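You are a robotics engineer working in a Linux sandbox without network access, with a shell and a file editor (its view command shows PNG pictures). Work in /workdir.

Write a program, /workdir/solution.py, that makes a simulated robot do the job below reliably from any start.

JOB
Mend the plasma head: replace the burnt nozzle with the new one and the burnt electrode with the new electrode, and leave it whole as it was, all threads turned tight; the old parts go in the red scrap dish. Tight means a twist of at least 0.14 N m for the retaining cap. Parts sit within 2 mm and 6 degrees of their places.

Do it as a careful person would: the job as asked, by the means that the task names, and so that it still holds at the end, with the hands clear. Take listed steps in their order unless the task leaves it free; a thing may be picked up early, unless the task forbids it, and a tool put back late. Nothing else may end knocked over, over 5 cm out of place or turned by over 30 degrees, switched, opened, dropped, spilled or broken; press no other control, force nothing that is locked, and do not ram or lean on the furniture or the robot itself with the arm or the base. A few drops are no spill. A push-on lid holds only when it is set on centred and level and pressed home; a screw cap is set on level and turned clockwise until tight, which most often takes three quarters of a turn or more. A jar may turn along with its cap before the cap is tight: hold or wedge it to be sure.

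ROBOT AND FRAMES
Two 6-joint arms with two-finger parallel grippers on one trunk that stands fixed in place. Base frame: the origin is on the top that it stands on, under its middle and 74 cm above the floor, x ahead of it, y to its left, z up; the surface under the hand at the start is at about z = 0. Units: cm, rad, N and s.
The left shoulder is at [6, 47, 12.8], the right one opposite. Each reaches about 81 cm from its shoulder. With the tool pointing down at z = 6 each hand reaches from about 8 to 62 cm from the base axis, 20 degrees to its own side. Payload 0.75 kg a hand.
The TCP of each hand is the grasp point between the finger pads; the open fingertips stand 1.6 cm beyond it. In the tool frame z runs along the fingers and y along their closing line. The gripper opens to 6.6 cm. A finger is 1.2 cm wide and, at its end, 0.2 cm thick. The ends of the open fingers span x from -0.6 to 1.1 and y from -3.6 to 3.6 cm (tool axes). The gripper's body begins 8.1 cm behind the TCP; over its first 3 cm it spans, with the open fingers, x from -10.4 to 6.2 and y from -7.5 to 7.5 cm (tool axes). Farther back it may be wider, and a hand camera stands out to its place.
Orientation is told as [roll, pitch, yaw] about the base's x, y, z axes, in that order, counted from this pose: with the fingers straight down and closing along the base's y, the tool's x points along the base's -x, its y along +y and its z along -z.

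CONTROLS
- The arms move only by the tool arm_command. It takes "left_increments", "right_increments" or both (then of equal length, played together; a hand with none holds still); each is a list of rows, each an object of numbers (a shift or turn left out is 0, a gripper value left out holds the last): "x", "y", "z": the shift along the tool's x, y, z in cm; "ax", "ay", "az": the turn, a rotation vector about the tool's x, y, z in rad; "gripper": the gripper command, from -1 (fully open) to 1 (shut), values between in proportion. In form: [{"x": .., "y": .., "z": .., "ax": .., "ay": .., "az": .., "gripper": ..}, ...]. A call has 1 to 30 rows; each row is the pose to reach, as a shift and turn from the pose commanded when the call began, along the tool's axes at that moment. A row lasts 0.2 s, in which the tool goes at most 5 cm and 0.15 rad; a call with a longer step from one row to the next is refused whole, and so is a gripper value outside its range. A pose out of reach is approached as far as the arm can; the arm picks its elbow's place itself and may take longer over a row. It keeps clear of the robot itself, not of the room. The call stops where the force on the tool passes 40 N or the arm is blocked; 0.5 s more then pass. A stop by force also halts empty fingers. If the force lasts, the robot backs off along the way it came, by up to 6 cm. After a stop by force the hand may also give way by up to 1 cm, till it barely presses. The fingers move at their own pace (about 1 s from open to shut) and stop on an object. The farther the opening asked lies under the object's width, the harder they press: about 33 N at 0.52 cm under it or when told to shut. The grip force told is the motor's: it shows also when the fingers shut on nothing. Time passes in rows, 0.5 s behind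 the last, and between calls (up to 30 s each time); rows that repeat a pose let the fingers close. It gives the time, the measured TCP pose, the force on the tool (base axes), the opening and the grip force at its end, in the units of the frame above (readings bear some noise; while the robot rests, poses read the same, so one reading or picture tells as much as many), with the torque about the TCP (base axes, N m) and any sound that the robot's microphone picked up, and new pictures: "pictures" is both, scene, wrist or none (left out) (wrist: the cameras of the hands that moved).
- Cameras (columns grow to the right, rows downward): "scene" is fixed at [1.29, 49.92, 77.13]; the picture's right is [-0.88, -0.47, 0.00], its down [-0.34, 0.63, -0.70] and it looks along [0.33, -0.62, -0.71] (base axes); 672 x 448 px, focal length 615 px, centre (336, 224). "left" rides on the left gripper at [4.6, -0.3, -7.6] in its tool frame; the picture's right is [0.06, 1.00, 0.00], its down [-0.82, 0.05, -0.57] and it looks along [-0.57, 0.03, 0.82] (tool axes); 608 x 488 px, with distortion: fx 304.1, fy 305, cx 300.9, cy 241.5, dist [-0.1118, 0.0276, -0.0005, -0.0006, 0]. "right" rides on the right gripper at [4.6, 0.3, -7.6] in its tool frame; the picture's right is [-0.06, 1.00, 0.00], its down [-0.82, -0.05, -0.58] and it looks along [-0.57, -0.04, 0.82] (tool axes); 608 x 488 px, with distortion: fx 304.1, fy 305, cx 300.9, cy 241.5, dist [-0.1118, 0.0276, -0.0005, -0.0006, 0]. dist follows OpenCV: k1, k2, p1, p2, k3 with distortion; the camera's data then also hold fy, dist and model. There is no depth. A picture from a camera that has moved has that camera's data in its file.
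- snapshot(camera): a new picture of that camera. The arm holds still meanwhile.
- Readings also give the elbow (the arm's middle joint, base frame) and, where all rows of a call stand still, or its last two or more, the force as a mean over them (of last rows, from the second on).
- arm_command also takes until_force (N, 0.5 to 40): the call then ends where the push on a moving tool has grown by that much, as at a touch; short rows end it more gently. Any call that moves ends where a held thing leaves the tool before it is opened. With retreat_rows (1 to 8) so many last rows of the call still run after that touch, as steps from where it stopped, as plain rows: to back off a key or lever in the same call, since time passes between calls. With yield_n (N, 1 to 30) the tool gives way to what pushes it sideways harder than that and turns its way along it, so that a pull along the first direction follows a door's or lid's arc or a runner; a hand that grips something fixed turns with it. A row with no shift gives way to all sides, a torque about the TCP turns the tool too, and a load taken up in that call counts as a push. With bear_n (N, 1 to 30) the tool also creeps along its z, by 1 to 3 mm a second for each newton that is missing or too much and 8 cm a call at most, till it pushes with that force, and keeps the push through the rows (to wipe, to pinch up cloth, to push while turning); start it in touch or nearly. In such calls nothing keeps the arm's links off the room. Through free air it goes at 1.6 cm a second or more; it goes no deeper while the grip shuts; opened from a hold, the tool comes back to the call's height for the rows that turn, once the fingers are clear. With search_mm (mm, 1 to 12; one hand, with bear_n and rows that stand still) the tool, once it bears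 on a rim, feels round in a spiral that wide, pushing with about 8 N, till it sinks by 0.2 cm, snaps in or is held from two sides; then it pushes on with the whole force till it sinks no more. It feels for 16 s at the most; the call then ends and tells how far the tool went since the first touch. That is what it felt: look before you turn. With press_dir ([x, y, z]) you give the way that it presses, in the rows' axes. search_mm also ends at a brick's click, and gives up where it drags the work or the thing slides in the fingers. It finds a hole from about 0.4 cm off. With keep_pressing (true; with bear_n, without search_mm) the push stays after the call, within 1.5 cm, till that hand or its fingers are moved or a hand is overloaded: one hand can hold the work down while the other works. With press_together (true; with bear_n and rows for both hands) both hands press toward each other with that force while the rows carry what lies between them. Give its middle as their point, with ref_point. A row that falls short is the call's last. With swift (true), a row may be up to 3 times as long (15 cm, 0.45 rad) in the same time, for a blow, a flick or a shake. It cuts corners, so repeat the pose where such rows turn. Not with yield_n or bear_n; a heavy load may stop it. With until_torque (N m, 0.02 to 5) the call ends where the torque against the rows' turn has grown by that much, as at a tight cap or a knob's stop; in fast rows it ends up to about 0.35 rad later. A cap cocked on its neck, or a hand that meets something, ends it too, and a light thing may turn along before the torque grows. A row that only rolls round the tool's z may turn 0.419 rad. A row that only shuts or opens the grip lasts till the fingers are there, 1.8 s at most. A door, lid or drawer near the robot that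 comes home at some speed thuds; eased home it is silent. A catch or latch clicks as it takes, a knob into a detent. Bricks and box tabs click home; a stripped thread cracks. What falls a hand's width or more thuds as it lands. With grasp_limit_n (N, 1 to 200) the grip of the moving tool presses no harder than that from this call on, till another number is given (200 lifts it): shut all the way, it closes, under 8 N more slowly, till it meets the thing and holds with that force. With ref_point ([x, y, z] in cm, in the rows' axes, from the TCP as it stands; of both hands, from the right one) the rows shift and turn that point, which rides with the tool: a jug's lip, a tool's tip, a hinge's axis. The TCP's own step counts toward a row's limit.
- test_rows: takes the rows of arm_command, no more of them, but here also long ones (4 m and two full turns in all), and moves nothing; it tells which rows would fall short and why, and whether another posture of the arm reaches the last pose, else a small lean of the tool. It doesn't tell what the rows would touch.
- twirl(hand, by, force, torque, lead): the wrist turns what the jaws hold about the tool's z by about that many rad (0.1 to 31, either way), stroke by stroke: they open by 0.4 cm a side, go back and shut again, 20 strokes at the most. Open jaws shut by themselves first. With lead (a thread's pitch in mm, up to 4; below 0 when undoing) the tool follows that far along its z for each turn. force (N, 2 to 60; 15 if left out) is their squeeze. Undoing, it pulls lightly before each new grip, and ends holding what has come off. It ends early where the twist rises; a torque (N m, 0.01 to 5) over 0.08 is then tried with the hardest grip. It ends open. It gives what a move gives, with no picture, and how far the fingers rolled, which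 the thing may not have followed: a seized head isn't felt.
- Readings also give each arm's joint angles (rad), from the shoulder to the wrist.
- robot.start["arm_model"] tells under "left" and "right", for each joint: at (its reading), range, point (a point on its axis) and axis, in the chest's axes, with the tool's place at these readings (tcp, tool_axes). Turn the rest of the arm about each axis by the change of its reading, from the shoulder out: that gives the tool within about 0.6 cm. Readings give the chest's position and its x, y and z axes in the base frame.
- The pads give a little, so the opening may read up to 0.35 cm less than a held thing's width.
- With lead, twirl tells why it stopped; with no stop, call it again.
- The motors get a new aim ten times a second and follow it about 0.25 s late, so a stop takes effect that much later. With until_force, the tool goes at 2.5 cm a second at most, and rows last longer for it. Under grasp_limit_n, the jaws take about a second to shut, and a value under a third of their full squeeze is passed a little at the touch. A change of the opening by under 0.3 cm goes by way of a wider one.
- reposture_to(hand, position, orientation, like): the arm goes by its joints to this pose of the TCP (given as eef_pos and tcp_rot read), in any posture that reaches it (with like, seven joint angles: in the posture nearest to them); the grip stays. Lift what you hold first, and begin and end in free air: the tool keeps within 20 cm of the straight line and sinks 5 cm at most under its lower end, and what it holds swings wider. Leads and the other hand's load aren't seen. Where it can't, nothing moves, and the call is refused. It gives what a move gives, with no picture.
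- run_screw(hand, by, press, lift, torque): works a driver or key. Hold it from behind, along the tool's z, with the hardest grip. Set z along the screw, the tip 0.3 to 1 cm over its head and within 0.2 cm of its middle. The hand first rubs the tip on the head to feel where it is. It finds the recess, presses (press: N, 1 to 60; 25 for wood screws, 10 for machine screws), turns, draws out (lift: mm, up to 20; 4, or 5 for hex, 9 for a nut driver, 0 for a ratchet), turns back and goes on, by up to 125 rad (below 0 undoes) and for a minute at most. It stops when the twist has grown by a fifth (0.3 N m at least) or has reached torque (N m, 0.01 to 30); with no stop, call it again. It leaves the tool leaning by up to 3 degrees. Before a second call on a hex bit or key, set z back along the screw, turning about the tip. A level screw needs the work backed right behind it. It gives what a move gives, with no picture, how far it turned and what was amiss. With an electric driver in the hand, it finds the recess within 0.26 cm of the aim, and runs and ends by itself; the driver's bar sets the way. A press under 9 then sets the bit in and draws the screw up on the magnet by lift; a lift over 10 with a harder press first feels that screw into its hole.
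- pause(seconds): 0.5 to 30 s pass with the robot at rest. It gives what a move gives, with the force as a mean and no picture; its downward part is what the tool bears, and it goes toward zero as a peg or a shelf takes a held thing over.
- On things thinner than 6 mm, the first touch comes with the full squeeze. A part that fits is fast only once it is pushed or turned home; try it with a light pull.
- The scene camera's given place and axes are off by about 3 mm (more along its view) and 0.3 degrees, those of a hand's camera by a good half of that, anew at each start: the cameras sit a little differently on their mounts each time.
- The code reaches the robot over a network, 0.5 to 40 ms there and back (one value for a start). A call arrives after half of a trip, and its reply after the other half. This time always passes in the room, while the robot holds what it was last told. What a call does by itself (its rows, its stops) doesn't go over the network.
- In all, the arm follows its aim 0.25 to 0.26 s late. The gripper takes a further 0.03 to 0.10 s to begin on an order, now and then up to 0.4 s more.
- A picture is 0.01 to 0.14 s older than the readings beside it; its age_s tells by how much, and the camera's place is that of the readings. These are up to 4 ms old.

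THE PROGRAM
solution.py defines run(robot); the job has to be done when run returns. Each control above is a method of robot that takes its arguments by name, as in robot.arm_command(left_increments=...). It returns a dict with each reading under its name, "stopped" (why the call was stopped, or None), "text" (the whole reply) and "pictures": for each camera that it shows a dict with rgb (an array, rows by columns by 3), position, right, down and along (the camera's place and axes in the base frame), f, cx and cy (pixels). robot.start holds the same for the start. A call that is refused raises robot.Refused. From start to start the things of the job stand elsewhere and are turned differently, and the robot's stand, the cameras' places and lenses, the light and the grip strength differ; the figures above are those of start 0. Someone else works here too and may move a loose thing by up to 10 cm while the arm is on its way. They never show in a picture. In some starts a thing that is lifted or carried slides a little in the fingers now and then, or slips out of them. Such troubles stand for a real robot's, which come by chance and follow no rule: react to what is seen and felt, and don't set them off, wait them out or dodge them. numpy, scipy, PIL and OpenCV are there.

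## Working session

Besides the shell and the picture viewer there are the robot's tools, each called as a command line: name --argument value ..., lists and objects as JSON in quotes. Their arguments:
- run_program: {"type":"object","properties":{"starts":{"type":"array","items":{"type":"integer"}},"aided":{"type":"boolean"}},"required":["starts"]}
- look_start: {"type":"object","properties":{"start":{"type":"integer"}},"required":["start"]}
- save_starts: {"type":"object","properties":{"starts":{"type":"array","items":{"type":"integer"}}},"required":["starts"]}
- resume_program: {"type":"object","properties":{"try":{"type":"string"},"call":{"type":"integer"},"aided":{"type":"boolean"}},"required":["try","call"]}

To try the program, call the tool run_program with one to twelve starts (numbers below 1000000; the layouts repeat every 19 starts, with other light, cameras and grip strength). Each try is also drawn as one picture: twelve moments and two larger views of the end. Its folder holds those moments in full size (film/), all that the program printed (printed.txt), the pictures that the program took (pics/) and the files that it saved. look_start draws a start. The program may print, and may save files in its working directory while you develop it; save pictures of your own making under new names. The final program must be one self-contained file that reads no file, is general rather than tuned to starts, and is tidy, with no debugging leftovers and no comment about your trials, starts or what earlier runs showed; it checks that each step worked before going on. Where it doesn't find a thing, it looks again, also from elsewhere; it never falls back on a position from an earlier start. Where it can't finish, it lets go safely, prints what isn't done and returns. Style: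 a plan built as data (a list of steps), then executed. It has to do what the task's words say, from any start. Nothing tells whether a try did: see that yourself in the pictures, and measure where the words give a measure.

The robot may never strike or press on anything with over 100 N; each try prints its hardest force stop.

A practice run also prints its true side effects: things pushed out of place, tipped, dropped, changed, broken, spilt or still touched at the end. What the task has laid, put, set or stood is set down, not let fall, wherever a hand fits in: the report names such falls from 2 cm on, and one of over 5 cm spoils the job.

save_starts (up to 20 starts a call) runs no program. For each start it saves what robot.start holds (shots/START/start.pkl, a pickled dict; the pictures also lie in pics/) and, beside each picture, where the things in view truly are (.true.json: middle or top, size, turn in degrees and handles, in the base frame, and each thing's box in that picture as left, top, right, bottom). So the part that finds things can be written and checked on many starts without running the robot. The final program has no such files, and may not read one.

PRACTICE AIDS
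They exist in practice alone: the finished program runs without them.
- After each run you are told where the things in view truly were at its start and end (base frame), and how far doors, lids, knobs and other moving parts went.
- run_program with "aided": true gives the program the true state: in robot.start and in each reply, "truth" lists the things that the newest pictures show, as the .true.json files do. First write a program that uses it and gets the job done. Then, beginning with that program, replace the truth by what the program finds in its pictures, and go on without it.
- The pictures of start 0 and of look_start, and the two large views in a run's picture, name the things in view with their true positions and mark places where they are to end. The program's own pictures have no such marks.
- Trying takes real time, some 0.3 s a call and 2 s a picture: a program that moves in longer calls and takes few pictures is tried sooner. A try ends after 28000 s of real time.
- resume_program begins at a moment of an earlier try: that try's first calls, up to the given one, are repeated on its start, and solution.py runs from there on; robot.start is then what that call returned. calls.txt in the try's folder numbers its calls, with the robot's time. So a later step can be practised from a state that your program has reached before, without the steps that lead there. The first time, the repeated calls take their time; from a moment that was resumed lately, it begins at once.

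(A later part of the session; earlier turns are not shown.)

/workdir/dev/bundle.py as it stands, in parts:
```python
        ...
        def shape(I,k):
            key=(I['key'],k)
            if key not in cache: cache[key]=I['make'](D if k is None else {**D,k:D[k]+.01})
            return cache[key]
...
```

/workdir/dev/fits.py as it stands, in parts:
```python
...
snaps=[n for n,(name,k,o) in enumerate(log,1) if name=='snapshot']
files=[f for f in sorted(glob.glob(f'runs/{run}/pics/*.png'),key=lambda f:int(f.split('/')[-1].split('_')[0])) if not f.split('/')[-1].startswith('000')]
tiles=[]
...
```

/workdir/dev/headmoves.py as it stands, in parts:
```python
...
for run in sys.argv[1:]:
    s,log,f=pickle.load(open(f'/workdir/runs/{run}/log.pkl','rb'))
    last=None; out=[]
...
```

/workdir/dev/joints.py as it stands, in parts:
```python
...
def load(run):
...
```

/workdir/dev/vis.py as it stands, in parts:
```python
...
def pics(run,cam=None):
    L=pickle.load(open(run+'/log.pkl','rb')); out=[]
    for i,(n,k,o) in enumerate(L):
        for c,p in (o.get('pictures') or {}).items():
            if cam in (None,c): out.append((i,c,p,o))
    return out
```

run_program --starts '[4,10,13,15,21,22,23,24,25,26,27,28]' --aided true

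```text
start 4: the program ran to its end; ended at 421 s after 337 calls; force stops 0; side effects: none; picture: runs/014_start4/film.png
truly, at the start (base frame, cm): plasma head middle [33.8, 10.4, 5.6], turned -103.0 degrees; new electrode middle [38.4, -20.7, 2.8], turned 72.0 degrees; new nozzle middle [9.0, -8.3, 2.0], turned -101.0 degrees; retaining cap middle [33.8, 10.4, 12.3], turned -103.0 degrees; burnt nozzle middle [33.8, 10.4, 13.9], turned -103.0 degrees; red scrap dish top [31.6, 27.5, 0.4], turned -99.0 degrees; red scrap dish middle [31.6, 27.5, 1.4], turned -99.0 degrees; green spares tray middle [34.0, -16.2, 1.2], turned -120.0 degrees; die spring middle [12.0, 13.0, 1.1], turned -85.0 degrees; head leaflet middle [60.7, 10.7, 13.3], turned -91.0 degrees; die spring middle [10.0, -21.0, 1.1], turned -99.0 degrees; insulating bush middle [22.0, 49.0, 1.3], turned -94.0 degrees
truly, at the end (base frame, cm): plasma head middle [33.8, 10.4, 5.6], turned -103.0 degrees; new nozzle middle [33.8, 10.3, 13.9], turned -166.0 degrees; retaining cap middle [33.8, 10.4, 12.3], turned -57.0 degrees; burnt nozzle middle [33.9, 25.9, 2.4], turned -80.0 degrees; burnt electrode middle [28.0, 25.1, 1.1], turned -160.0 degrees; red scrap dish top [31.6, 27.5, 0.4], turned -99.0 degrees; insulating bush middle [22.0, 49.0, 1.3], turned -94.0 degrees; red scrap dish middle [31.6, 27.5, 1.4], turned -99.0 degrees; green spares tray middle [34.0, -16.2, 1.2], turned -120.0 degrees; die spring middle [10.0, -21.0, 1.1], turned -99.0 degrees
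Trying to put the burnt electrode in the dish: the burnt electrode is not between the fingers as it should be.
Trying to put the burnt electrode in the dish: the burnt electrode has slipped out of the fingers.
Trying to put the burnt electrode in the dish: the burnt electrode is not between the fingers as it should be.
Trying to put the burnt electrode in the dish: the burnt electrode is not where it was.
The head is mended.

start 10: the program ran to its end; ended at 346 s after 285 calls; force stops 0; side effects: none; picture: runs/014_start10/film.png
truly, at the start (base frame, cm): plasma head middle [31.9, -0.8, 5.6], turned -90.0 degrees; new electrode middle [35.6, -22.8, 2.8], turned 7.0 degrees; new nozzle middle [32.5, -17.1, 2.5], turned 121.0 degrees; retaining cap middle [31.9, -0.8, 12.3], turned -90.0 degrees; burnt nozzle middle [31.9, -0.8, 13.9], turned -90.0 degrees; red scrap dish top [25.4, 21.2, 0.4], turned -74.0 degrees; green spares tray middle [31.8, -23.8, 1.2], turned -80.0 degrees; red scrap dish middle [25.4, 21.2, 1.4], turned -74.0 degrees; head leaflet middle [57.4, -10.4, 13.3], turned -76.0 degrees; die spring middle [12.0, 3.0, 1.1], turned -85.0 degrees; die spring middle [10.0, -31.0, 1.1], turned -99.0 degrees; insulating bush middle [22.0, 39.0, 1.3], turned -94.0 degrees
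truly, at the end (base frame, cm): plasma head middle [31.9, -0.8, 5.6], turned -90.0 degrees; swirl ring middle [31.8, -0.9, 11.4], turned -92.0 degrees; new nozzle middle [31.8, -0.9, 14.0], turned 135.0 degrees; retaining cap middle [30.1, -10.5, 2.4], turned 46.0 degrees; burnt nozzle middle [26.9, 19.1, 2.4], turned -79.0 degrees; burnt electrode middle [27.3, 24.9, 1.1], turned 66.0 degrees; red scrap dish top [25.4, 21.2, 0.4], turned -74.0 degrees; insulating bush middle [22.0, 39.0, 1.3], turned -94.0 degrees; green spares tray middle [31.8, -23.8, 1.2], turned -80.0 degrees; red scrap dish middle [25.4, 21.2, 1.4], turned -74.0 degrees; die spring middle [10.0, -31.0, 1.1], turned -99.0 degrees
Trying to put the burnt electrode in the dish: the burnt electrode has slipped out of the fingers.
Trying to put the burnt electrode in the dish: the burnt electrode is not where it was.
Trying to put the cap on: the retaining cap has slipped out of the fingers.
Trying to put the cap on: the retaining cap cannot be carried there from where it is.
Trying to put the cap on: the retaining cap cannot be carried there from where it is.
Trying to put the cap on: the retaining cap cannot be carried there from where it is.
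Trying to put the cap on: the retaining cap cannot be carried there from where it is.
Trying to put the cap on: the retaining cap cannot be carried there from where it is.
Trying to put the cap on: the retaining cap cannot be carried there from where it is.
Not done: put the cap on; screw the cap tight; take the hands away.

start 13: the program ran to its end; ended at 646 s after 480 calls; force stops 0; side effects: none; picture: runs/014_start13/film.png
truly, at the start (base frame, cm): plasma head middle [39.0, 7.4, 5.6], turned -41.0 degrees; new electrode middle [34.5, -20.4, 2.8], turned -148.0 degrees; new nozzle middle [16.7, -8.2, 2.0], turned 0.0 degrees; retaining cap middle [39.0, 7.4, 12.3], turned -41.0 degrees; burnt nozzle middle [39.0, 7.4, 13.9], turned -41.0 degrees; red scrap dish top [26.8, 26.3, 0.4], turned -84.0 degrees; red scrap dish middle [26.8, 26.3, 1.4], turned -84.0 degrees; green spares tray middle [28.7, -17.8, 1.2], turned -86.0 degrees; die spring middle [12.0, 13.0, 1.1], turned -85.0 degrees; head leaflet middle [60.0, 10.2, 13.3], turned -91.0 degrees; insulating bush middle [22.0, 49.0, 1.3], turned -94.0 degrees
truly, at the end (base frame, cm): plasma head middle [39.0, 7.4, 5.6], turned -41.0 degrees; swirl ring middle [39.0, 7.5, 11.4], turned -39.0 degrees; new nozzle middle [39.0, 7.4, 13.9], turned 27.0 degrees; retaining cap middle [22.7, 4.4, 2.2], turned -12.0 degrees; burnt nozzle middle [28.9, 24.3, 2.4], turned -28.0 degrees; burnt electrode middle [28.3, 29.1, 1.1], turned 78.0 degrees; red scrap dish top [26.8, 26.3, 0.4], turned -84.0 degrees; insulating bush middle [22.0, 49.0, 1.3], turned -94.0 degrees; red scrap dish middle [26.8, 26.3, 1.4], turned -84.0 degrees; green spares tray middle [28.7, -17.8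, 1.2], turned -86.0 degrees; die spring middle [10.0, -21.0, 1.1], turned -99.0 degrees; die spring middle [12.0, 13.0, 1.1], turned -85.0 degrees
Trying to put the burnt nozzle in the dish: the burnt nozzle is not where it was.
Trying to put the burnt electrode in the dish: the burnt electrode has slipped out of the fingers.
Trying to put the burnt electrode in the dish: the burnt electrode is not where it was.
Trying to put the burnt electrode in the dish: the burnt electrode is not where it was.
Trying to put the burnt electrode in the dish: the burnt electrode is not where it was.
Trying to put the burnt electrode in the dish: the burnt electrode is not where it was.
Trying to put the new electrode in: the new electrode does not go in.
Trying to put the cap on: the plasma head is not where it was.
Trying to put the cap on: the plasma head is not where it was.
Trying to put the cap on: the plasma head is not where it was.
Trying to put the cap on: the plasma head is not where it was.
Trying to put the cap on: the plasma head is not where it was.
Trying to put the cap on: the plasma head is not where it was.
Trying to put the cap on: the plasma head is not where it was.
Not done: put the cap on; screw the cap tight; take the hands away.

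start 15: the program ran to its end; ended at 539 s after 292 calls; force stops 0; side effects: none; picture: runs/014_start15/film.png
truly, at the start (base frame, cm): plasma head middle [20.7, 1.5, 5.6], turned -88.0 degrees; new electrode middle [28.0, -12.7, 2.3], turned 83.0 degrees; new nozzle middle [33.2, -12.9, 2.0], turned -102.0 degrees; retaining cap middle [20.7, 1.5, 12.3], turned -88.0 degrees; burnt nozzle middle [20.7, 1.5, 13.9], turned -88.0 degrees; red scrap dish top [28.4, 17.8, 0.4], turned -85.0 degrees; red scrap dish middle [28.4, 17.8, 1.4], turned -85.0 degrees; head leaflet middle [55.0, 7.7, 13.3], turned -101.0 degrees; green spares tray middle [37.6, -28.1, 1.2], turned -63.0 degrees; die spring middle [12.0, 3.0, 1.1], turned -85.0 degrees; insulating bush middle [22.0, 39.0, 1.3], turned -94.0 degrees
truly, at the end (base frame, cm): plasma head middle [20.7, 1.5, 5.6], turned -88.0 degrees; swirl ring middle [20.7, 1.5, 11.4], turned -88.0 degrees; new electrode middle [28.0, -12.7, 2.3], turned 83.0 degrees; new nozzle middle [33.2, -12.9, 2.0], turned -102.0 degrees; retaining cap middle [13.4, 14.5, 2.2], turned -83.0 degrees; burnt nozzle middle [30.2, 15.5, 2.4], turned -67.0 degrees; burnt electrode middle [28.7, 17.4, 1.1], turned 117.0 degrees; red scrap dish top [28.4, 17.8, 0.4], turned -85.0 degrees; insulating bush middle [22.0, 39.0, 1.3], turned -94.0 degrees; green spares tray middle [37.6, -28.1, 1.2], turned -63.0 degrees; red scrap dish middle [28.4, 17.8, 1.4], turned -85.0 degrees
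Trying to put the burnt electrode in the dish: the burnt electrode has slipped out of the fingers.
Trying to put the burnt electrode in the dish: the burnt electrode is not where it was.
Trying to put the burnt electrode in the dish: the burnt electrode is nowhere to be seen.
Trying to put the burnt electrode in the dish: the burnt electrode is nowhere to be seen.
Trying to put the burnt electrode in the dish: the burnt electrode is nowhere to be seen.
Trying to put the burnt electrode in the dish: the burnt electrode is not where it was.
Trying to put the burnt electrode in the dish: the burnt electrode is not where it was.
Not done: put the burnt electrode in the dish; put the new electrode in; put the new nozzle on; put the cap on; screw the cap tight; take the hands away.

start 21: the program ran to its end; ended at 252 s after 165 calls; force stops 0; side effects: none; picture: runs/014_start21/film.png
truly, at the start (base frame, cm): plasma head middle [25.9, 4.6, 5.6], turned -94.0 degrees; new electrode middle [10.7, -10.7, 2.3], turned 169.0 degrees; new nozzle middle [31.3, -21.0, 2.5], turned -85.0 degrees; retaining cap middle [25.9, 4.6, 12.3], turned -94.0 degrees; burnt nozzle middle [25.9, 4.6, 13.9], turned -94.0 degrees; red scrap dish top [25.6, 29.4, 0.4], turned -80.0 degrees; green spares tray middle [33.2, -15.3, 1.2], turned -95.0 degrees; red scrap dish middle [25.6, 29.4, 1.4], turned -80.0 degrees; die spring middle [12.0, 13.0, 1.1], turned -85.0 degrees; head leaflet middle [56.5, 16.8, 13.3], turned -96.0 degrees; die spring middle [10.0, -21.0, 1.1], turned -99.0 degrees; insulating bush middle [22.0, 49.0, 1.3], turned -94.0 degrees
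truly, at the end (base frame, cm): plasma head middle [26.8, 5.5, 5.6], turned -85.0 degrees; swirl ring middle [26.8, 5.4, 11.4], turned -85.0 degrees; new electrode middle [10.7, -10.7, 2.3], turned 169.0 degrees; new nozzle middle [31.3, -21.0, 2.5], turned -85.0 degrees; retaining cap middle [20.0, -7.9, 2.2], turned -63.0 degrees; burnt nozzle middle [27.6, 27.5, 2.4], turned -57.0 degrees; burnt electrode middle [26.6, 34.1, 1.1], turned -95.0 degrees; red scrap dish top [25.6, 29.4, 0.4], turned -80.0 degrees; insulating bush middle [22.0, 49.0, 1.3], turned -94.0 degrees; red scrap dish middle [25.6, 29.4, 1.4], turned -80.0 degrees; green spares tray middle [33.2, -15.3, 1.2], turned -95.0 degrees; head leaflet middle [56.5, 16.8, 13.3], turned -96.0 degrees; die spring middle [10.0, -21.0, 1.1], turned -99.0 degrees
Trying to put the burnt electrode in the dish: the burnt electrode is not where it was.
Trying to put the burnt electrode in the dish: the burnt electrode is not where it was.
Trying to put the burnt electrode in the dish: the burnt electrode is not where it was.
Trying to put the burnt electrode in the dish: the burnt electrode is not where it was.
Trying to put the burnt electrode in the dish: the burnt electrode is not where it was.
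Trying to put the burnt electrode in the dish: the burnt electrode is not where it was.
Trying to put the burnt electrode in the dish: the burnt electrode is not where it was.
Not done: put the burnt electrode in the dish; put the new electrode in; put the new nozzle on; put the cap on; screw the cap tight; take the hands away.

start 22: the program ran to its end; ended at 378 s after 299 calls; force stops 0; side effects: none; picture: runs/014_start22/film.png
truly, at the start (base frame, cm): plasma head middle [35.9, 8.3, 5.6], turned -121.0 degrees; new electrode middle [13.8, -22.7, 2.3], turned -17.0 degrees; new nozzle middle [14.0, 8.3, 2.0], turned 67.0 degrees; retaining cap middle [35.9, 8.3, 12.3], turned -121.0 degrees; burnt nozzle middle [35.9, 8.3, 13.9], turned -121.0 degrees; red scrap dish top [36.5, 30.3, 0.4], turned -86.0 degrees; red scrap dish middle [36.5, 30.3, 1.4], turned -86.0 degrees; green spares tray middle [38.2, -16.1, 1.2], turned -109.0 degrees; die spring middle [12.0, 13.0, 1.1], turned -85.0 degrees; insulating bush middle [22.0, 49.0, 1.3], turned -94.0 degrees; die spring middle [10.0, -21.0, 1.1], turned -99.0 degrees; head leaflet middle [61.0, 7.0, 13.3], turned -90.0 degrees
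truly, at the end (base frame, cm): plasma head middle [35.9, 8.3, 5.6], turned -121.0 degrees; new nozzle middle [35.9, 8.3, 14.0], turned 74.0 degrees; retaining cap middle [35.9, 8.3, 12.3], turned -95.0 degrees; burnt nozzle middle [39.2, 29.0, 2.4], turned -103.0 degrees; burnt electrode middle [37.0, 35.8, 1.0], turned -81.0 degrees; red scrap dish top [36.5, 30.3, 0.4], turned -86.0 degrees; insulating bush middle [22.0, 49.0, 1.3], turned -94.0 degrees; red scrap dish middle [36.5, 30.3, 1.4], turned -86.0 degrees; green spares tray middle [38.2, -16.1, 1.2], turned -109.0 degrees; die spring middle [10.0, -21.0, 1.1], turned -99.0 degrees
Trying to put the burnt electrode in the dish: the burnt electrode is not where it was.
The head is mended.

start 23: the program ran to its end; ended at 405 s after 330 calls; force stops 0; side effects: none; picture: runs/014_start23/film.png
truly, at the start (base frame, cm): plasma head middle [33.8, 10.4, 5.6], turned -103.0 degrees; new electrode middle [38.4, -20.7, 2.8], turned 72.0 degrees; new nozzle middle [9.0, -8.3, 2.0], turned -101.0 degrees; retaining cap middle [33.8, 10.4, 12.3], turned -103.0 degrees; burnt nozzle middle [33.8, 10.4, 13.9], turned -103.0 degrees; red scrap dish top [31.6, 27.5, 0.4], turned -99.0 degrees; red scrap dish middle [31.6, 27.5, 1.4], turned -99.0 degrees; green spares tray middle [34.0, -16.2, 1.2], turned -120.0 degrees; insulating bush middle [22.0, 49.0, 1.3], turned -94.0 degrees; die spring middle [12.0, 13.0, 1.1], turned -85.0 degrees; head leaflet middle [60.7, 10.7, 13.3], turned -91.0 degrees; die spring middle [10.0, -21.0, 1.1], turned -99.0 degrees
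truly, at the end (base frame, cm): plasma head middle [33.8, 10.4, 5.6], turned -103.0 degrees; new nozzle middle [33.8, 10.4, 13.9], turned -160.0 degrees; retaining cap middle [33.8, 10.4, 12.3], turned -64.0 degrees; burnt nozzle middle [33.9, 25.8, 2.4], turned -82.0 degrees; burnt electrode middle [30.3, 28.6, 2.7], turned -68.0 degrees; red scrap dish top [31.6, 27.5, 0.4], turned -99.0 degrees; insulating bush middle [22.0, 49.0, 1.3], turned -94.0 degrees; red scrap dish middle [31.6, 27.5, 1.4], turned -99.0 degrees; green spares tray middle [34.0, -16.2, 1.2], turned -120.0 degrees; die spring middle [10.0, -21.0, 1.1], turned -99.0 degrees
Trying to put the burnt electrode in the dish: the burnt electrode is not between the fingers as it should be.
Trying to put the burnt electrode in the dish: the burnt electrode is not between the fingers as it should be.
The head is mended.

start 24: the program ran to its end; ended at 396 s after 307 calls; force stops 0; side effects: none; picture: runs/014_start24/film.png
truly, at the start (base frame, cm): plasma head middle [35.6, -0.6, 5.6], turned -62.0 degrees; new electrode middle [20.1, -10.4, 2.3], turned -133.0 degrees; new nozzle middle [29.6, -22.8, 2.5], turned -17.0 degrees; retaining cap middle [35.6, -0.6, 12.3], turned -62.0 degrees; burnt nozzle middle [35.6, -0.6, 13.9], turned -62.0 degrees; red scrap dish top [25.2, 19.2, 0.4], turned -81.0 degrees; red scrap dish middle [25.2, 19.2, 1.4], turned -81.0 degrees; green spares tray middle [25.8, -26.5, 1.2], turned -61.0 degrees; head leaflet middle [59.0, -0.5, 13.3], turned -89.0 degrees; die spring middle [12.0, 3.0, 1.1], turned -85.0 degrees; die spring middle [10.0, -31.0, 1.1], turned -99.0 degrees; insulating bush middle [22.0, 39.0, 1.3],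 turned -94.0 degrees
truly, at the end (base frame, cm): plasma head middle [35.5, -0.6, 5.6], turned -62.0 degrees; swirl ring middle [35.5, -0.7, 11.4], turned -66.0 degrees; new electrode middle [35.5, -0.6, 12.3], turned -149.0 degrees; new nozzle middle [35.5, -0.7, 13.9], turned -10.0 degrees; retaining cap middle [35.5, -0.6, 12.3], turned -146.0 degrees; burnt nozzle middle [27.1, 16.8, 2.4], turned -58.0 degrees; burnt electrode middle [24.3, 20.2, 2.7], turned -58.0 degrees; red scrap dish top [25.2, 19.2, 0.4], turned -81.0 degrees; insulating bush middle [22.0, 39.0, 1.3], turned -94.0 degrees; green spares tray middle [25.8, -26.5, 1.2], turned -61.0 degrees; die spring middle [10.0, -31.0, 1.1], turned -99.0 degrees; red scrap dish middle [25.2, 19.2, 1.4], turned -81.0 degrees
The head is mended.

start 25: the program ran to its end; ended at 459 s after 339 calls; force stops 0; side effects: none; picture: runs/014_start25/film.png
truly, at the start (base frame, cm): plasma head middle [40.6, 11.0, 5.6], turned -79.0 degrees; new electrode middle [20.1, -8.0, 2.3], turned -51.0 degrees; new nozzle middle [31.0, -29.9, 2.0], turned -94.0 degrees; retaining cap middle [40.6, 11.0, 12.3], turned -79.0 degrees; burnt nozzle middle [40.6, 11.0, 13.9], turned -79.0 degrees; red scrap dish top [24.3, 13.4, 0.4], turned -4.0 degrees; green spares tray middle [34.4, -13.0, 1.2], turned -81.0 degrees; red scrap dish middle [24.3, 13.4, 1.4], turned -4.0 degrees; die spring middle [12.0, 13.0, 1.1], turned -85.0 degrees; head leaflet middle [59.6, 4.7, 13.3], turned -88.0 degrees; die spring middle [10.0, -21.0, 1.1], turned -99.0 degrees; insulating bush middle [22.0, 49.0, 1.3], turned -94.0 degrees
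truly, at the end (base frame, cm): plasma head middle [40.8, 11.3, 5.6], turned -77.0 degrees; new nozzle middle [40.7, 11.2, 14.0], turned -26.0 degrees; retaining cap middle [40.8, 11.3, 12.3], turned -37.0 degrees; burnt nozzle middle [25.5, 10.9, 2.4], turned -94.0 degrees; burnt electrode middle [27.3, 18.7, 1.1], turned 86.0 degrees; red scrap dish top [24.3, 13.4, 0.4], turned -4.0 degrees; insulating bush middle [22.0, 49.0, 1.3], turned -94.0 degrees; die spring middle [10.0, -21.0, 1.1], turned -99.0 degrees; green spares tray middle [34.4, -13.0, 1.2], turned -81.0 degrees; red scrap dish middle [24.3, 13.4, 1.4], turned -4.0 degrees
Trying to put the burnt electrode in the dish: the burnt electrode is not where it was.
Trying to put the burnt electrode in the dish: the burnt electrode is nowhere to be seen.
The head is mended.

start 26: the program ran to its end; ended at 194 s after 127 calls; force stops 0; side effects: none; picture: runs/014_start26/film.png
truly, at the start (base frame, cm): plasma head middle [35.4, 7.9, 5.6], turned -146.0 degrees; new electrode middle [37.8, -17.2, 2.8], turned 6.0 degrees; new nozzle middle [28.1, -18.5, 2.5], turned -138.0 degrees; retaining cap middle [35.4, 7.9, 12.3], turned -146.0 degrees; burnt nozzle middle [35.4, 7.9, 13.9], turned -146.0 degrees; red scrap dish top [24.0, 27.0, 0.4], turned -95.0 degrees; green spares tray middle [34.9, -14.4, 1.2], turned -122.0 degrees; red scrap dish middle [24.0, 27.0, 1.4], turned -95.0 degrees; die spring middle [12.0, 13.0, 1.1], turned -85.0 degrees; head leaflet middle [59.6, 14.5, 13.3], turned -89.0 degrees; insulating bush middle [22.0, 49.0, 1.3], turned -94.0 degrees
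truly, at the end (base frame, cm): plasma head middle [35.4, 7.9, 5.6], turned -146.0 degrees; swirl ring middle [35.5, 7.9, 11.4], turned -144.0 degrees; new electrode middle [37.8, -17.2, 2.8], turned 6.0 degrees; new nozzle middle [28.1, -18.5, 2.5], turned -138.0 degrees; retaining cap middle [20.9, 10.9, 2.2], turned -120.0 degrees; burnt nozzle middle [35.5, 7.9, 13.9], turned -152.0 degrees; red scrap dish top [24.0, 27.0, 0.4], turned -95.0 degrees; insulating bush middle [22.0, 49.0, 1.3], turned -94.0 degrees; red scrap dish middle [24.0, 27.0, 1.4], turned -95.0 degrees; green spares tray middle [34.9, -14.4, 1.2], turned -122.0 degrees; head leaflet middle [59.6, 14.5, 13.3], turned -89.0 degrees; die spring middle [12.0, 13.0, 1.1], turned -85.0 degrees
Trying to put the burnt nozzle in the dish: the burnt nozzle has slipped out of the fingers.
Trying to put the burnt nozzle in the dish: the burnt nozzle is not where it was.
Trying to put the burnt nozzle in the dish: the burnt nozzle is not where it was.
Trying to put the burnt nozzle in the dish: the burnt nozzle is not where it was.
Trying to put the burnt nozzle in the dish: the burnt nozzle is not where it was.
Trying to put the burnt nozzle in the dish: the burnt nozzle is not where it was.
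Trying to put the burnt nozzle in the dish: the burnt nozzle is not where it was.
Not done: put the burnt nozzle in the dish; put the burnt electrode in the dish; put the new electrode in; put the new nozzle on; put the cap on; screw the cap tight; take the hands away.

start 27: the program ran to its end; ended at 387 s after 301 calls; force stops 0; side effects: none; picture: runs/014_start27/film.png
truly, at the start (base frame, cm): plasma head middle [37.9, -2.5, 5.6], turned -96.0 degrees; new electrode middle [26.6, -17.8, 2.8], turned 123.0 degrees; new nozzle middle [25.7, -31.2, 2.5], turned -88.0 degrees; retaining cap middle [37.9, -2.5, 12.3], turned -96.0 degrees; burnt nozzle middle [37.9, -2.5, 13.9], turned -96.0 degrees; red scrap dish top [28.7, 21.2, 0.4], turned -99.0 degrees; red scrap dish middle [28.7, 21.2, 1.4], turned -99.0 degrees; green spares tray middle [24.2, -26.4, 1.2], turned -61.0 degrees; die spring middle [12.0, 3.0, 1.1], turned -85.0 degrees; head leaflet middle [60.1, -5.4, 13.3], turned -85.0 degrees; die spring middle [10.0, -31.0, 1.1], turned -99.0 degrees; insulating bush middle [22.0, 39.0, 1.3], turned -94.0 degrees
truly, at the end (base frame, cm): plasma head middle [38.1, -3.2, 5.6], turned -101.0 degrees; swirl ring middle [38.1, -3.2, 11.4], turned -100.0 degrees; new nozzle middle [38.1, -3.2, 13.9], turned -75.0 degrees; retaining cap middle [38.1, -3.2, 12.3], turned -62.0 degrees; burnt nozzle middle [31.0, 19.0, 2.4], turned -90.0 degrees; burnt electrode middle [27.9, 22.2, 2.7], turned -86.0 degrees; red scrap dish top [28.7, 21.2, 0.4], turned -99.0 degrees; green spares tray middle [24.2, -26.4, 1.2], turned -61.0 degrees; red scrap dish middle [28.7, 21.2, 1.4], turned -99.0 degrees; die spring middle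 [10.0, -31.0, 1.1], turned -99.0 degrees
The head is mended.

start 28: the program ran to its end; ended at 375 s after 283 calls; force stops 0; side effects: none; picture: runs/014_start28/film.png
truly, at the start (base frame, cm): plasma head middle [24.2, -1.7, 5.6], turned -73.0 degrees; new electrode middle [27.0, -28.4, 2.8], turned -28.0 degrees; new nozzle middle [37.6, -23.3, 2.5], turned -71.0 degrees; retaining cap middle [24.2, -1.7, 12.3], turned -73.0 degrees; burnt nozzle middle [24.2, -1.7, 13.9], turned -73.0 degrees; red scrap dish top [33.8, 21.3, 0.4], turned -116.0 degrees; red scrap dish middle [33.8, 21.3, 1.4], turned -116.0 degrees; green spares tray middle [34.1, -27.8, 1.2], turned -115.0 degrees; head leaflet middle [59.0, -2.6, 13.3], turned -93.0 degrees; die spring middle [10.0, -31.0, 1.1], turned -99.0 degrees; die spring middle [12.0, 3.0, 1.1], turned -85.0 degrees; insulating bush middle [22.0, 39.0, 1.3], turned -94.0 degrees
truly, at the end (base frame, cm): plasma head middle [24.2, -1.7, 5.6], turned -73.0 degrees; new nozzle middle [24.2, -1.8, 13.9], turned -39.0 degrees; retaining cap middle [24.2, -1.7, 12.3], turned -14.0 degrees; burnt nozzle middle [35.8, 19.5, 2.4], turned -48.0 degrees; burnt electrode middle [34.1, 22.2, 1.1], turned 152.0 degrees; red scrap dish top [33.8, 21.3, 0.4], turned -116.0 degrees; insulating bush middle [22.0, 39.0, 1.3], turned -94.0 degrees; green spares tray middle [34.1, -27.8, 1.2], turned -115.0 degrees; red scrap dish middle [33.8, 21.3, 1.4], turned -116.0 degrees; die spring middle [10.0, -31.0, 1.1], turned -99.0 degrees
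Trying to put the burnt electrode in the dish: the burnt electrode has slipped out of the fingers.
Trying to put the cap on: the retaining cap is not where it was.
The head is mended.
```

```bash
cd /workdir && sed -n '/== put the burnt electrode/,/== put the new electrode/p' runs/014_start4/trace.txt | cut -c1-230 | head -120
```

```text
== put the burnt electrode in the dish
 99 t143 l n15 move<travel<approach<pick_up [34.08 10.15 19.89] F [9.2, -11.4, 3.7] Tz -0.02 w 3.49
100 snapshot left sr[33.8,10.3,11.4]/0 be[33.8,10.4,12.3]/0
      fit see_head<sight 0.65/398 at [33.89 10.4  -0.08] tilt 0.1 moved [ 0.01  0.01 -0.08]
      fit see_head<sight 0.81/342 at [33.88 10.39 -0.09] tilt 0.1 moved [ 0.01 -0.   -0.  ]
      fit fitted<see_mounted 0.44/45 at [33.93 10.42  9.91] tilt 1.0 moved [-0.01 -0.   -0.09]
      mounted burnt electrode True [ 0.39  0.45 12.14] tilt 20.9 sight<approach
101 t145 l n2 move<settle<close_in<pick_up [33.76 10.55 18.59] F [8.0, -13.5, 3.4] Tz -0.03 w 3.49
102 snapshot left 
      fit see_head<sight 0.84/361 at [33.93 10.42  0.04] tilt 0.0 moved [-0.    0.01  0.04]
      fit fitted<see_mounted 0.71/36 at [34.26  9.93 11.87] tilt 22.2 moved [-0.01  0.01 -0.29]
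      mounted burnt electrode True [ 0.48  0.11 11.34] tilt 17.1 sight<close_in
103 t147 l n3 move<settle<close_in<pick_up [33.57 10.46 16.68] F [7.6, -10.3, 3.6] Tz -0.02 w 3.49
104 t148 l n1 move<settle<close_in<pick_up [33.62 10.62 16.21] F [1.6, -1.1, 4.1] Tz -0.03 w 3.49
105 snapshot left 
      fit see_head<sight 0.85/345 at [33.9 10.4  0. ] tilt 0.0 moved [-0.02 -0.03  0.  ]
      fit fitted<see_mounted 0.82/80 at [33.91  9.87 11.16] tilt 19.0 moved [-0.01 -0.   -0.19]
      mounted burnt electrode True [ 0.51  0.14 11.16] tilt 19.0 sight<close_in
106 t149 l n1 move<settle<close_in<pick_up [33.63 10.57 15.74] F [6.8, -9.2, 1.4] Tz -0.03 w 3.49
107 t150 l n1 move<settle<close_in<pick_up [33.46 10.51 15.7 ] F [8.8, -11.8, 3.2] Tz -0.06 w 3.49
108 t150 l n1 move<settle<close_in<pick_up [33.39 10.53 15.48] F [4.9, -7.6, 2.8] Tz 0.01 w 3.49
109 t151 l n1 move<settle<close_in<pick_up [33.58 10.51 15.9 ] F [-1.0, 0.9, -5.7] Tz -0.01 w 3.49
110 t153 l n5 shut<shut_on<grasp<pick_up [33.69 10.47 16.28] F [4.4, -5.1, 3.4] Tz -0.03 w 0.0
>> Trying to put the burnt electrode in the dish: the burnt electrode is not between the fingers as it should be.
111 t154 l n3 release<withdraw<recover<carry_out [33.69 10.47 16.34] F [-4.9, 6.7, -4.8] Tz 0.04 w 2.01
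112 t156 l n4 move<withdraw<recover<carry_out [33.58 10.6  20.29] F [-8.3, 9.9, -5.8] Tz -0.02 w 2.01
113 t157 l n2 move<travel<look_at_head<find_again [31.47 13.72 22.94] F [6.6, -9.0, 5.3] Tz 0.0 w 6.56
114 snapshot left be[33.8,10.3,12.3]/0
      fit see_head<look_at_head 0.79/479 at [33.96 10.4   0.01] tilt 0.3 moved [-0.07 -0.06  0.01]
      fit see_head<look_at_head 0.89/383 at [33.95 10.38 -0.02] tilt 0.2 moved [ 0.05  0.03 -0.04]
      fit fitted<see_mounted 0.69/60 at [33.89 10.38  9.99] tilt 1.0 moved [-0.01 -0.01 -0.01]
   seated burnt electrode True [-0.01  0.    9.99] tilt 1.0 find_again<recover
== put the burnt electrode in the dish
115 t158 l n4 move<travel<approach<pick_up [33.83 10.25 21.07] F [3.2, -3.4, 4.3] Tz -0.02 w 3.45
116 snapshot left 
      fit see_head<sight 0.68/414 at [33.84 10.39 -0.06] tilt 0.2 moved [ 0.03  0.03 -0.06]
      fit see_head<sight 0.85/359 at [33.84 10.39 -0.06] tilt 0.2 moved [ 0.01 -0.    0.  ]
      fit fitted<see_mounted 0.37/37 at [33.93 10.4   9.94] tilt 1.2 moved [-0.01 -0.   -0.05]
      mounted burnt electrode True [ 0.28 -0.03 11.48] tilt 12.4 sight<approach
117 t161 l n3 move<settle<close_in<pick_up [33.65 10.5  18.01] F [2.1, -1.9, 4.2] Tz -0.02 w 3.45
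118 snapshot left 
      fit see_head<sight 0.83/360 at [33.91 10.41  0.08] tilt 0.0 moved [-0.03  0.02  0.08]
      fit fitted<see_mounted 0.84/93 at [33.84 10.09 11.44] tilt 15.1 moved [-0.   -0.   -0.05]
      mounted burnt electrode True [ 0.33  0.01 11.44] tilt 15.1 sight<close_in
119 t162 l n2 move<settle<close_in<pick_up [33.67 10.57 16.63] F [9.8, -10.6, 4.4] Tz -0.04 w 3.45
120 snapshot left 
      fit see_head<sight 0.85/352 at [33.92 10.4   0.01] tilt 0.0 moved [ 0.01 -0.02  0.01]
      fit fitted<see_mounted 0.79/81 at [33.88 10.04 11.31] tilt 16.9 moved [ 0.    0.   -0.15]
      mounted burnt electrode True [ 0.35  0.05 11.31] tilt 16.9 sight<close_in
121 t163 l n1 move<settle<close_in<pick_up [33.57 10.61 15.92] F [9.0, -12.0, 2.6] Tz 0.03 w 3.45
122 t164 l n5 shut<shut_on<grasp<pick_up [33.56 10.57 15.96] F [-2.9, 4.7, 0.5] Tz 0.02 w 0.95
123 t165 l n4 move<lift<pick_up<scrap [33.65 10.58 16.31] F [3.8, -4.5, 2.6] Tz -0.04 w 0.0 stopped in row 3 (left hand): the held thing left the tool; the commanded pose is now the measured one
>> Trying to put the burnt electrode in the dish: the burnt electrode has slipped out of the fingers.
124 t166 l n3 release<withdraw<recover<carry_out [33.66 10.53 16.57] F [6.9, -9.9, 1.3] Tz 0.0 w 1.99
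125 t168 l n4 move<withdraw<recover<carry_out [33.7  10.64 21.21] F [-7.4, 9.8, -5.6] Tz -0.02 w 1.99
127 t170 l n2 move<travel<look_at_head<find_again [31.37 13.73 22.98] F [8.3, -9.5, 4.9] Tz 0.0 w 6.57
128 snapshot left sr[33.8,10.4,11.4]/0
      fit see_head<look_at_head 0.78/475 at [33.95 10.4  -0.05] tilt 0.3 moved [-0.09 -0.04 -0.06]
      fit see_head<look_at_head 0.87/377 at [33.95 10.39 -0.07] tilt 0.2 moved [ 0.02  0.02 -0.02]
      fit fitted<see_mounted 0.69/58 at [33.87 10.39  9.99] tilt 0.6 moved [-0.01 -0.01 -0.01]
   seated burnt electrode True [-0.01  0.    9.99] tilt 0.6 find_again<recover
== put the burnt electrode in the dish
129 t171 l n4 move<travel<approach<pick_up [33.78 10.23 21.08] F [4.1, -3.1, 4.7] Tz 0.0 w 3.73
130 snapshot left 
      fit see_head<sight 0.69/420 at [33.84 10.39  0.05] tilt 0.2 moved [0.05 0.02 0.05]
      fit see_head<sight 0.84/357 at [33.84 10.39  0.06] tilt 0.2 moved [ 0.01 -0.    0.01]
      fit fitted<see_mounted 0.44/41 at [33.93 10.41  9.91] tilt 0.9 moved [-0.01 -0.   -0.08]
      mounted burnt electrode True [ 0.35  0.16 11.36] tilt 14.9 sight<approach
131 t174 l n4 move<settle<close_in<pick_up [33.68 10.63 17.73] F [1.9, -3.6, 4.0] Tz 0.02 w 3.5
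132 snapshot left 
      fit see_head<sight 0.84/358 at [33.88 10.42  0.03] tilt 0.0 moved [-0.04  0.02  0.03]
      fit fitted<see_mounted 0.86/102 at [33.98  9.98 11.31] tilt 18.0 moved [-0.    0.   -0.07]
      mounted burnt electrode True [ 0.4   0.2  11.31] tilt 18.0 sight<close_in
133 t175 l n2 move<settle<close_in<pick_up [33.5  10.66 16.26] F [5.7, -5.9, 3.9] Tz -0.03 w 3.5
134 t176 l n1 move<settle<close_in<pick_up [33.71 10.72 16.34] F [-3.5, 4.5, -3.6] Tz -0.03 w 3.5
135 t176 l n1 move<settle<close_in<pick_up [33.66 10.51 16.37] F [-5.2, 6.1, 0.3] Tz 0.01 w 3.5
136 snapshot left 
      fit see_head<sight 0.83/345 at [33.9  10.38  0.01] tilt 0.1 moved [ 0.   -0.05  0.01]
      fit fitted<see_mounted 0.82/94 at [34.    9.89 11.29] tilt 19.7 moved [-0.01 -0.01 -0.03]
      mounted burnt electrode True [ 0.44  0.23 11.29] tilt 19.7 sight<close_in
137 t178 l n1 move<settle<close_in<pick_up [33.67 10.61 15.82] F [9.4, -12.1, 2.6] Tz 0.02 w 3.5
138 t178 l n1 move<settle<close_in<pick_up [33.56 10.67 15.72] F [4.0, -5.5, 1.5] Tz -0.01 w 3.5
139 t180 l n5 shut<shut_on<grasp<pick_up [33.62 10.73 15.74] F [4.1, -5.1, 3.1] Tz -0.04 w 0.0 stopped in row 5 (left hand): the held thing left the tool; the commanded pose is now the measured one
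>> Trying to put the burnt electrode in the dish: the burnt electrode is not between the fingers as it should be.
140 t182 l n3 release<withdraw<recover<carry_out [33.63 10.75 15.84] F [4.6, -6.0, -1.4] Tz 0.03 w 2.02
141 t183 l n5 move<withdraw<recover<carry_out [33.6 10.8 21. ] F [-2.3, 1.5, -6.2] Tz 0.01 w 2.02
143 t185 l n2 move<travel<look_at_head<find_again [31.32 13.78 22.89] F [8.6, -10.3, 3.9] Tz -0.02 w 6.54
144 snapshot left be[33.8,10.5,12.3]/0
      fit see_head<look_at_head 0.77/472 at [33.97 10.33 -0.14] tilt 0.2 moved [ 0.01 -0.   -0.15]
      fit see_head<look_at_head 0.89/385 at [33.95 10.36 -0.08] tilt 0.2 moved [-0.03 -0.03  0.07]
      fit fitted<see_mounted 0.67/54 at [33.87 10.35  9.88] tilt 0.7 moved [ 0.01  0.01 -0.12]
   seated burnt electrode True [ 0.01 -0.    9.88] tilt 0.7 find_again<recover
== put the burnt electrode in the dish
145 t187 l n4 move<travel<approach<pick_up [34.11 10.28 20.85] F [4.0, -3.9, 4.2] Tz -0.02 w 3.47
146 snapshot left 
      fit see_head<sight 0.69/418 at [33.86 10.38  0.01] tilt 0.2 moved [0.05 0.08 0.01]
      fit see_head<sight 0.83/346 at [33.86 10.38  0.  ] tilt 0.3 moved [ 0.02 -0.03 -0.01]
      fit fitted<see_mounted 0.31/29 at [33.95 10.4   9.75] tilt 0.7 moved [-0.    0.   -0.13]
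      mounted burnt electrode True [ 0.37  0.59 11.63] tilt 19.5 sight<approach
147 t189 l n3 move<settle<close_in<pick_up [33.92 10.42 18.07] F [1.2, -2.4, 4.5] Tz -0.05 w 3.47
148 snapshot left 
      fit see_head<sight 0.86/362 at [33.9  10.43  0.05] tilt 0.0 moved [-0.05  0.01  0.05]
      fit fitted<see_mounted 0.41/21 at [34.38  9.9  11.42] tilt 19.9 moved [-0.    0.   -0.21]
      mounted burnt electrode True [ 0.42  0.2  11.25] tilt 18.1 sight<close_in
149 t191 l n2 move<settle<close_in<pick_up [33.51 10.5  16.19] F [9.7, -12.6, 3.4] Tz 0.0 w 3.47
150 t192 l n1 move<settle<close_in<pick_up [33.59 10.59 16.18] F [7.0, -9.2, 0.9] Tz 0.04 w 3.47
151 snapshot left 
      fit see_head<sight 0.86/355 at [33.88 10.42  0.03] tilt 0.0 moved [-0.03 -0.    0.03]
      fit fitted<see_mounted 0.78/71 at [33.97  9.93 11.05] tilt 19.6 moved [-0.01  0.   -0.21]
      mounted burnt electrode True [ 0.44  0.22 11.05] tilt 19.6 sight<close_in
152 t193 l n1 move<settle<close_in<pick_up [33.61 10.76 15.66] F [9.2, -11.6, 2.9] Tz 0.01 w 3.47
153 t193 l n1 move<settle<close_in<pick_up [33.61 10.77 15.42] F [1.5, -1.1, 4.2] Tz -0.01 w 3.47
154 t194 l n1 move<settle<close_in<pick_up [33.59 10.75 15.4 ] F [2.2, -1.4, -1.5] Tz -0.01 w 3.47
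155 t195 l n1 move<settle<close_in<pick_up [33.56 10.72 15.42] F [-0.1, 0.3, -1.7] Tz 0.0 w 3.47
156 t196 l n5 shut<shut_on<grasp<pick_up [33.58 10.77 15.44] F [-1.5, 1.6, -0.5] Tz 0.0 w 1.16
157 t198 l n4 move<lift<pick_up<scrap [33.55 10.82 16.27] F [-1.6, 0.5, -6.7] Tz 0.01 w 1.16
158 t199 l n5 move<lift<pick_up<scrap [33.51 10.81 18.4 ] F [0.0, 0.6, -6.7] Tz -0.02 w 1.16
159 t202 l n11 move<travel<bring<scrap [29.74 29.17 15.77] F [1.2, -0.7, 5.1] Tz 0.07 w 1.16
160 snapshot left be[30.0,28.9,12.6]/2
      fit see_loose<scrap 0.88/98 at [31.65 27.52 -0.17] tilt 0.3 moved [-0.   -0.01 -0.01]
```

```bash
cd /workdir && show(){ grep -v "move<settle\|fit see_head" runs/014_start$1/trace.txt | sed -n "/$2/,/$3/p" | cut -c1-200 | sed -e 's/ F \[[^]]*\] Tz [-0-9.]*//' | head -$4; echo ------; }; show 21 "== put the burnt electrode" "XXX" 42; show 26 "== put the burnt nozzle" XXX 45
```

```text
== put the burnt electrode in the dish
103 t144 l n17 move<travel<approach<pick_up [26.9   5.12 20.3 ] w 3.49
104 snapshot left be[26.8,5.5,12.3]/0
      fit fitted<see_mounted 0.45/45 at [26.81  5.33  9.93] tilt 0.4 moved [-0.01 -0.   -0.07]
      mounted burnt electrode True [ 0.18  0.41 11.3 ] tilt 15.8 sight<approach
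106 snapshot left 
      fit fitted<see_mounted 0.80/76 at [27.22  5.19 11.09] tilt 17.3 moved [ 0.    0.02 -0.22]
      mounted burnt electrode True [ 0.2   0.43 11.09] tilt 17.3 sight<close_in
108 snapshot left 
      fit fitted<see_mounted 0.80/70 at [27.25  5.15 10.98] tilt 19.1 moved [-0.    0.01 -0.13]
      mounted burnt electrode True [ 0.24  0.44 10.98] tilt 19.1 sight<close_in
113 t152 l n5 shut<shut_on<grasp<pick_up [26.67  5.56 15.47] w 1.18
114 t154 l n4 move<lift<pick_up<scrap [26.66  5.57 16.57] w 1.18
115 t155 l n4 move<lift<pick_up<scrap [26.62  5.65 18.67] w 1.18
116 t158 l n13 move<travel<bring<scrap [24.15 30.65 15.91] w 1.18
117 snapshot left be[24.2,30.5,12.7]/0
      fit see_loose<scrap 0.89/102 at [25.69 29.45 -0.12] tilt 0.0 moved [ 0. -0. -0.]
118 t161 l n9 move<travel<bring<scrap [24.26 30.96  8.88] w 1.18
119 snapshot left be[24.4,30.8,5.7]/0
      fit see_loose<scrap 0.85/81 at [25.68 29.39 -0.03] tilt 0.2 moved [-0.02 -0.06  0.08]
      held True 0.38/126 foot-head [-2.44 25.53  3.94] tilt 11.2 slid [0.04 0.35 3.72] ERR [-0.47  0.34  0.49] 0 0.4s
121 t164 l n2 move<set_down<scrap<carry_out [25.55 30.19  5.89] w 1.18
122 t165 l n2 move<set_down<scrap<carry_out [25.76 30.03  5.77] w 1.17
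123 t166 l n3 release<let_go<set_down<scrap [25.69 30.1   5.5 ] w 3.44
124 t168 l n4 move<let_go<set_down<scrap [25.63 30.1   8.69] w 3.44
125 snapshot left be[26.6,34.1,1.1]/90
      fit see_loose<scrap 0.00/0 at [25.04 30.12  0.88] tilt 0.0 moved [0. 0. 0.]
>> Trying to put the burnt electrode in the dish: the burnt electrode is not where it was.
126 t169 l n3 release<withdraw<recover<carry_out [25.72 30.    8.68] w 5.5
127 t170 l n4 move<withdraw<recover<carry_out [25.65 30.02 12.77] w 5.5
128 t173 l n13 move<travel<go_home<locate [32.16 45.16 26.02] w 6.61
129 snapshot scene sr[26.8,5.4,11.4]/0
== put the burnt electrode in the dish
130 t179 l n25 move<travel<approach<pick_up [17.95 -7.39 11.42] w 3.53
131 snapshot left 
>> Trying to put the burnt electrode in the dish: the burnt electrode is not where it was.
132 t180 l n3 release<withdraw<recover<carry_out [17.91 -7.4  11.42] w 5.51
133 t182 l n5 move<withdraw<recover<carry_out [17.85 -7.19 15.76] w 5.51
134 t186 l n21 move<travel<go_home<locate [32.04 45.01 26.19] w 6.6
135 snapshot scene 
== put the burnt electrode in the dish
136 t192 l n25 move<travel<approach<pick_up [20.72 -6.36 11.18] w 3.5
------
== put the burnt nozzle in the dish
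 74 t112 l n15 move<travel<approach<pick_up [35.94  7.52 19.92] w 4.75
 75 snapshot left 
      fit fitted<see_mounted 0.69/106 at [35.65  7.79 11.79] tilt 0.8 moved [-0.02  0.   -0.11]
      mounted burnt nozzle True [ 0.01 -0.03 11.79] tilt 0.8 sight<approach
 77 snapshot left 
      fit fitted<see_mounted 0.70/107 at [35.69  7.81 11.84] tilt 0.5 moved [ 0.01 -0.    0.04]
      mounted burnt nozzle True [ 0.01 -0.02 11.84] tilt 0.5 sight<close_in
 81 snapshot left sr[35.4,7.9,11.4]/0
      fit fitted<see_mounted 0.74/112 at [35.68  7.82 11.89] tilt 0.1 moved [0.   0.   0.05]
      mounted burnt nozzle True [ 0.01 -0.01 11.89] tilt 0.1 sight<close_in
 85 t120 l n5 shut<shut_on<grasp<pick_up [35.86  7.59 14.77] w 2.5
 86 t121 l n4 move<lift<pick_up<scrap [35.9   7.59 15.92] w 2.49
 87 t123 l n6 move<lift<pick_up<scrap [35.94  7.57 18.33] w 2.49
 88 t125 l n15 move<travel<bring<scrap [31.46 16.95 22.01] w 0.0 stopped in row 7 (left hand): the held thing left the tool; the commanded pose is now the measured one
>> Trying to put the burnt nozzle in the dish: the burnt nozzle has slipped out of the fingers.
 90 t129 l n13 move<travel<go_home<locate [31.91 45.03 26.12] w 6.56
 91 snapshot scene sr[35.5,7.9,11.4]/0 bn[35.5,7.9,13.9]/0
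== put the burnt nozzle in the dish
 92 t133 l n19 move<travel<approach<pick_up [48.4  22.77  9.38] w 4.67
 93 snapshot left 
>> Trying to put the burnt nozzle in the dish: the burnt nozzle is not where it was.
 94 t134 l n3 release<withdraw<recover<carry_out [48.41 22.79  9.36] w 6.56
 95 t136 l n4 move<withdraw<recover<carry_out [48.5  22.76 13.43] w 6.56
 96 t140 l n16 move<travel<go_home<locate [31.8  44.98 25.7 ] w 6.56
 97 snapshot scene 
== put the burnt nozzle in the dish
 98 t144 l n19 move<travel<approach<pick_up [48.35 22.76  9.45] w 4.69
 99 snapshot left 
>> Trying to put the burnt nozzle in the dish: the burnt nozzle is not where it was.
100 t145 l n3 release<withdraw<recover<carry_out [48.28 22.78  9.33] w 6.58
101 t146 l n4 move<withdraw<recover<carry_out [48.36 22.73 13.53] w 6.58
102 t150 l n16 move<travel<go_home<locate [32.01 45.12 25.8 ] w 6.58
103 snapshot scene 
== put the burnt nozzle in the dish
104 t155 l n19 move<travel<approach<pick_up [48.54 22.94  9.47] w 4.69
105 snapshot left 
>> Trying to put the burnt nozzle in the dish: the burnt nozzle is not where it was.
106 t156 l n3 release<withdraw<recover<carry_out [48.52 23.    9.56] w 6.56
107 t157 l n4 move<withdraw<recover<carry_out [48.5  23.04 13.78] w 6.56
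108 t161 l n16 move<travel<go_home<locate [31.71 45.13 25.67] w 6.56
109 snapshot scene 
== put the burnt nozzle in the dish
110 t166 l n19 move<travel<approach<pick_up [48.5  22.72  9.36] w 4.69
111 snapshot left 
------
```

```bash
cd /workdir && cat > dev/pics.py <<'E'
# pics.py out run:call run:call ...   (full pictures side by side)
import sys, pickle, glob, cv2, numpy as np
tiles=[]
for a in sys.argv[2:]:
    run,n=a.split(':'); n=int(n)
    start,log,fits=pickle.load(open(f'runs/{run}/log.pkl','rb'))
    snaps=[i for i,(name,k,o) in enumerate(log,1) if name=='snapshot']
    files=[f for f in sorted(glob.glob(f'runs/{run}/pics/*.png'),key=lambda f:int(f.split('/')[-1].split('_')[0])) if not f.split('/')[-1].startswith('000')]
    im=cv2.imread(files[snaps.index(n)]); t=np.zeros((488,672,3),np.uint8); t[:im.shape[0],:im.shape[1]]=im
    mine=[f for f in fits or [] if f[0]==n and len(f[2])]
    for f in mine[-1:]:
        for p in f[2][::2]: t[int(round(p[1])),int(round(p[0]))]=(0,255,0)
    cv2.putText(t,a,(5,20),0,.6,(0,0,255),2); tiles.append(t)
if len(tiles)%2 and len(tiles)>1: tiles.append(0*tiles[0])
cv2.imwrite(f'view/{sys.argv[1]}.png',np.vstack([np.hstack(tiles[i:i+2]) for i in range(0,len(tiles),2)]))
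E
python3 dev/pics.py p 014_start21:119 014_start21:125 014_start21:129 014_start26:91
```

```text
(no output)
```

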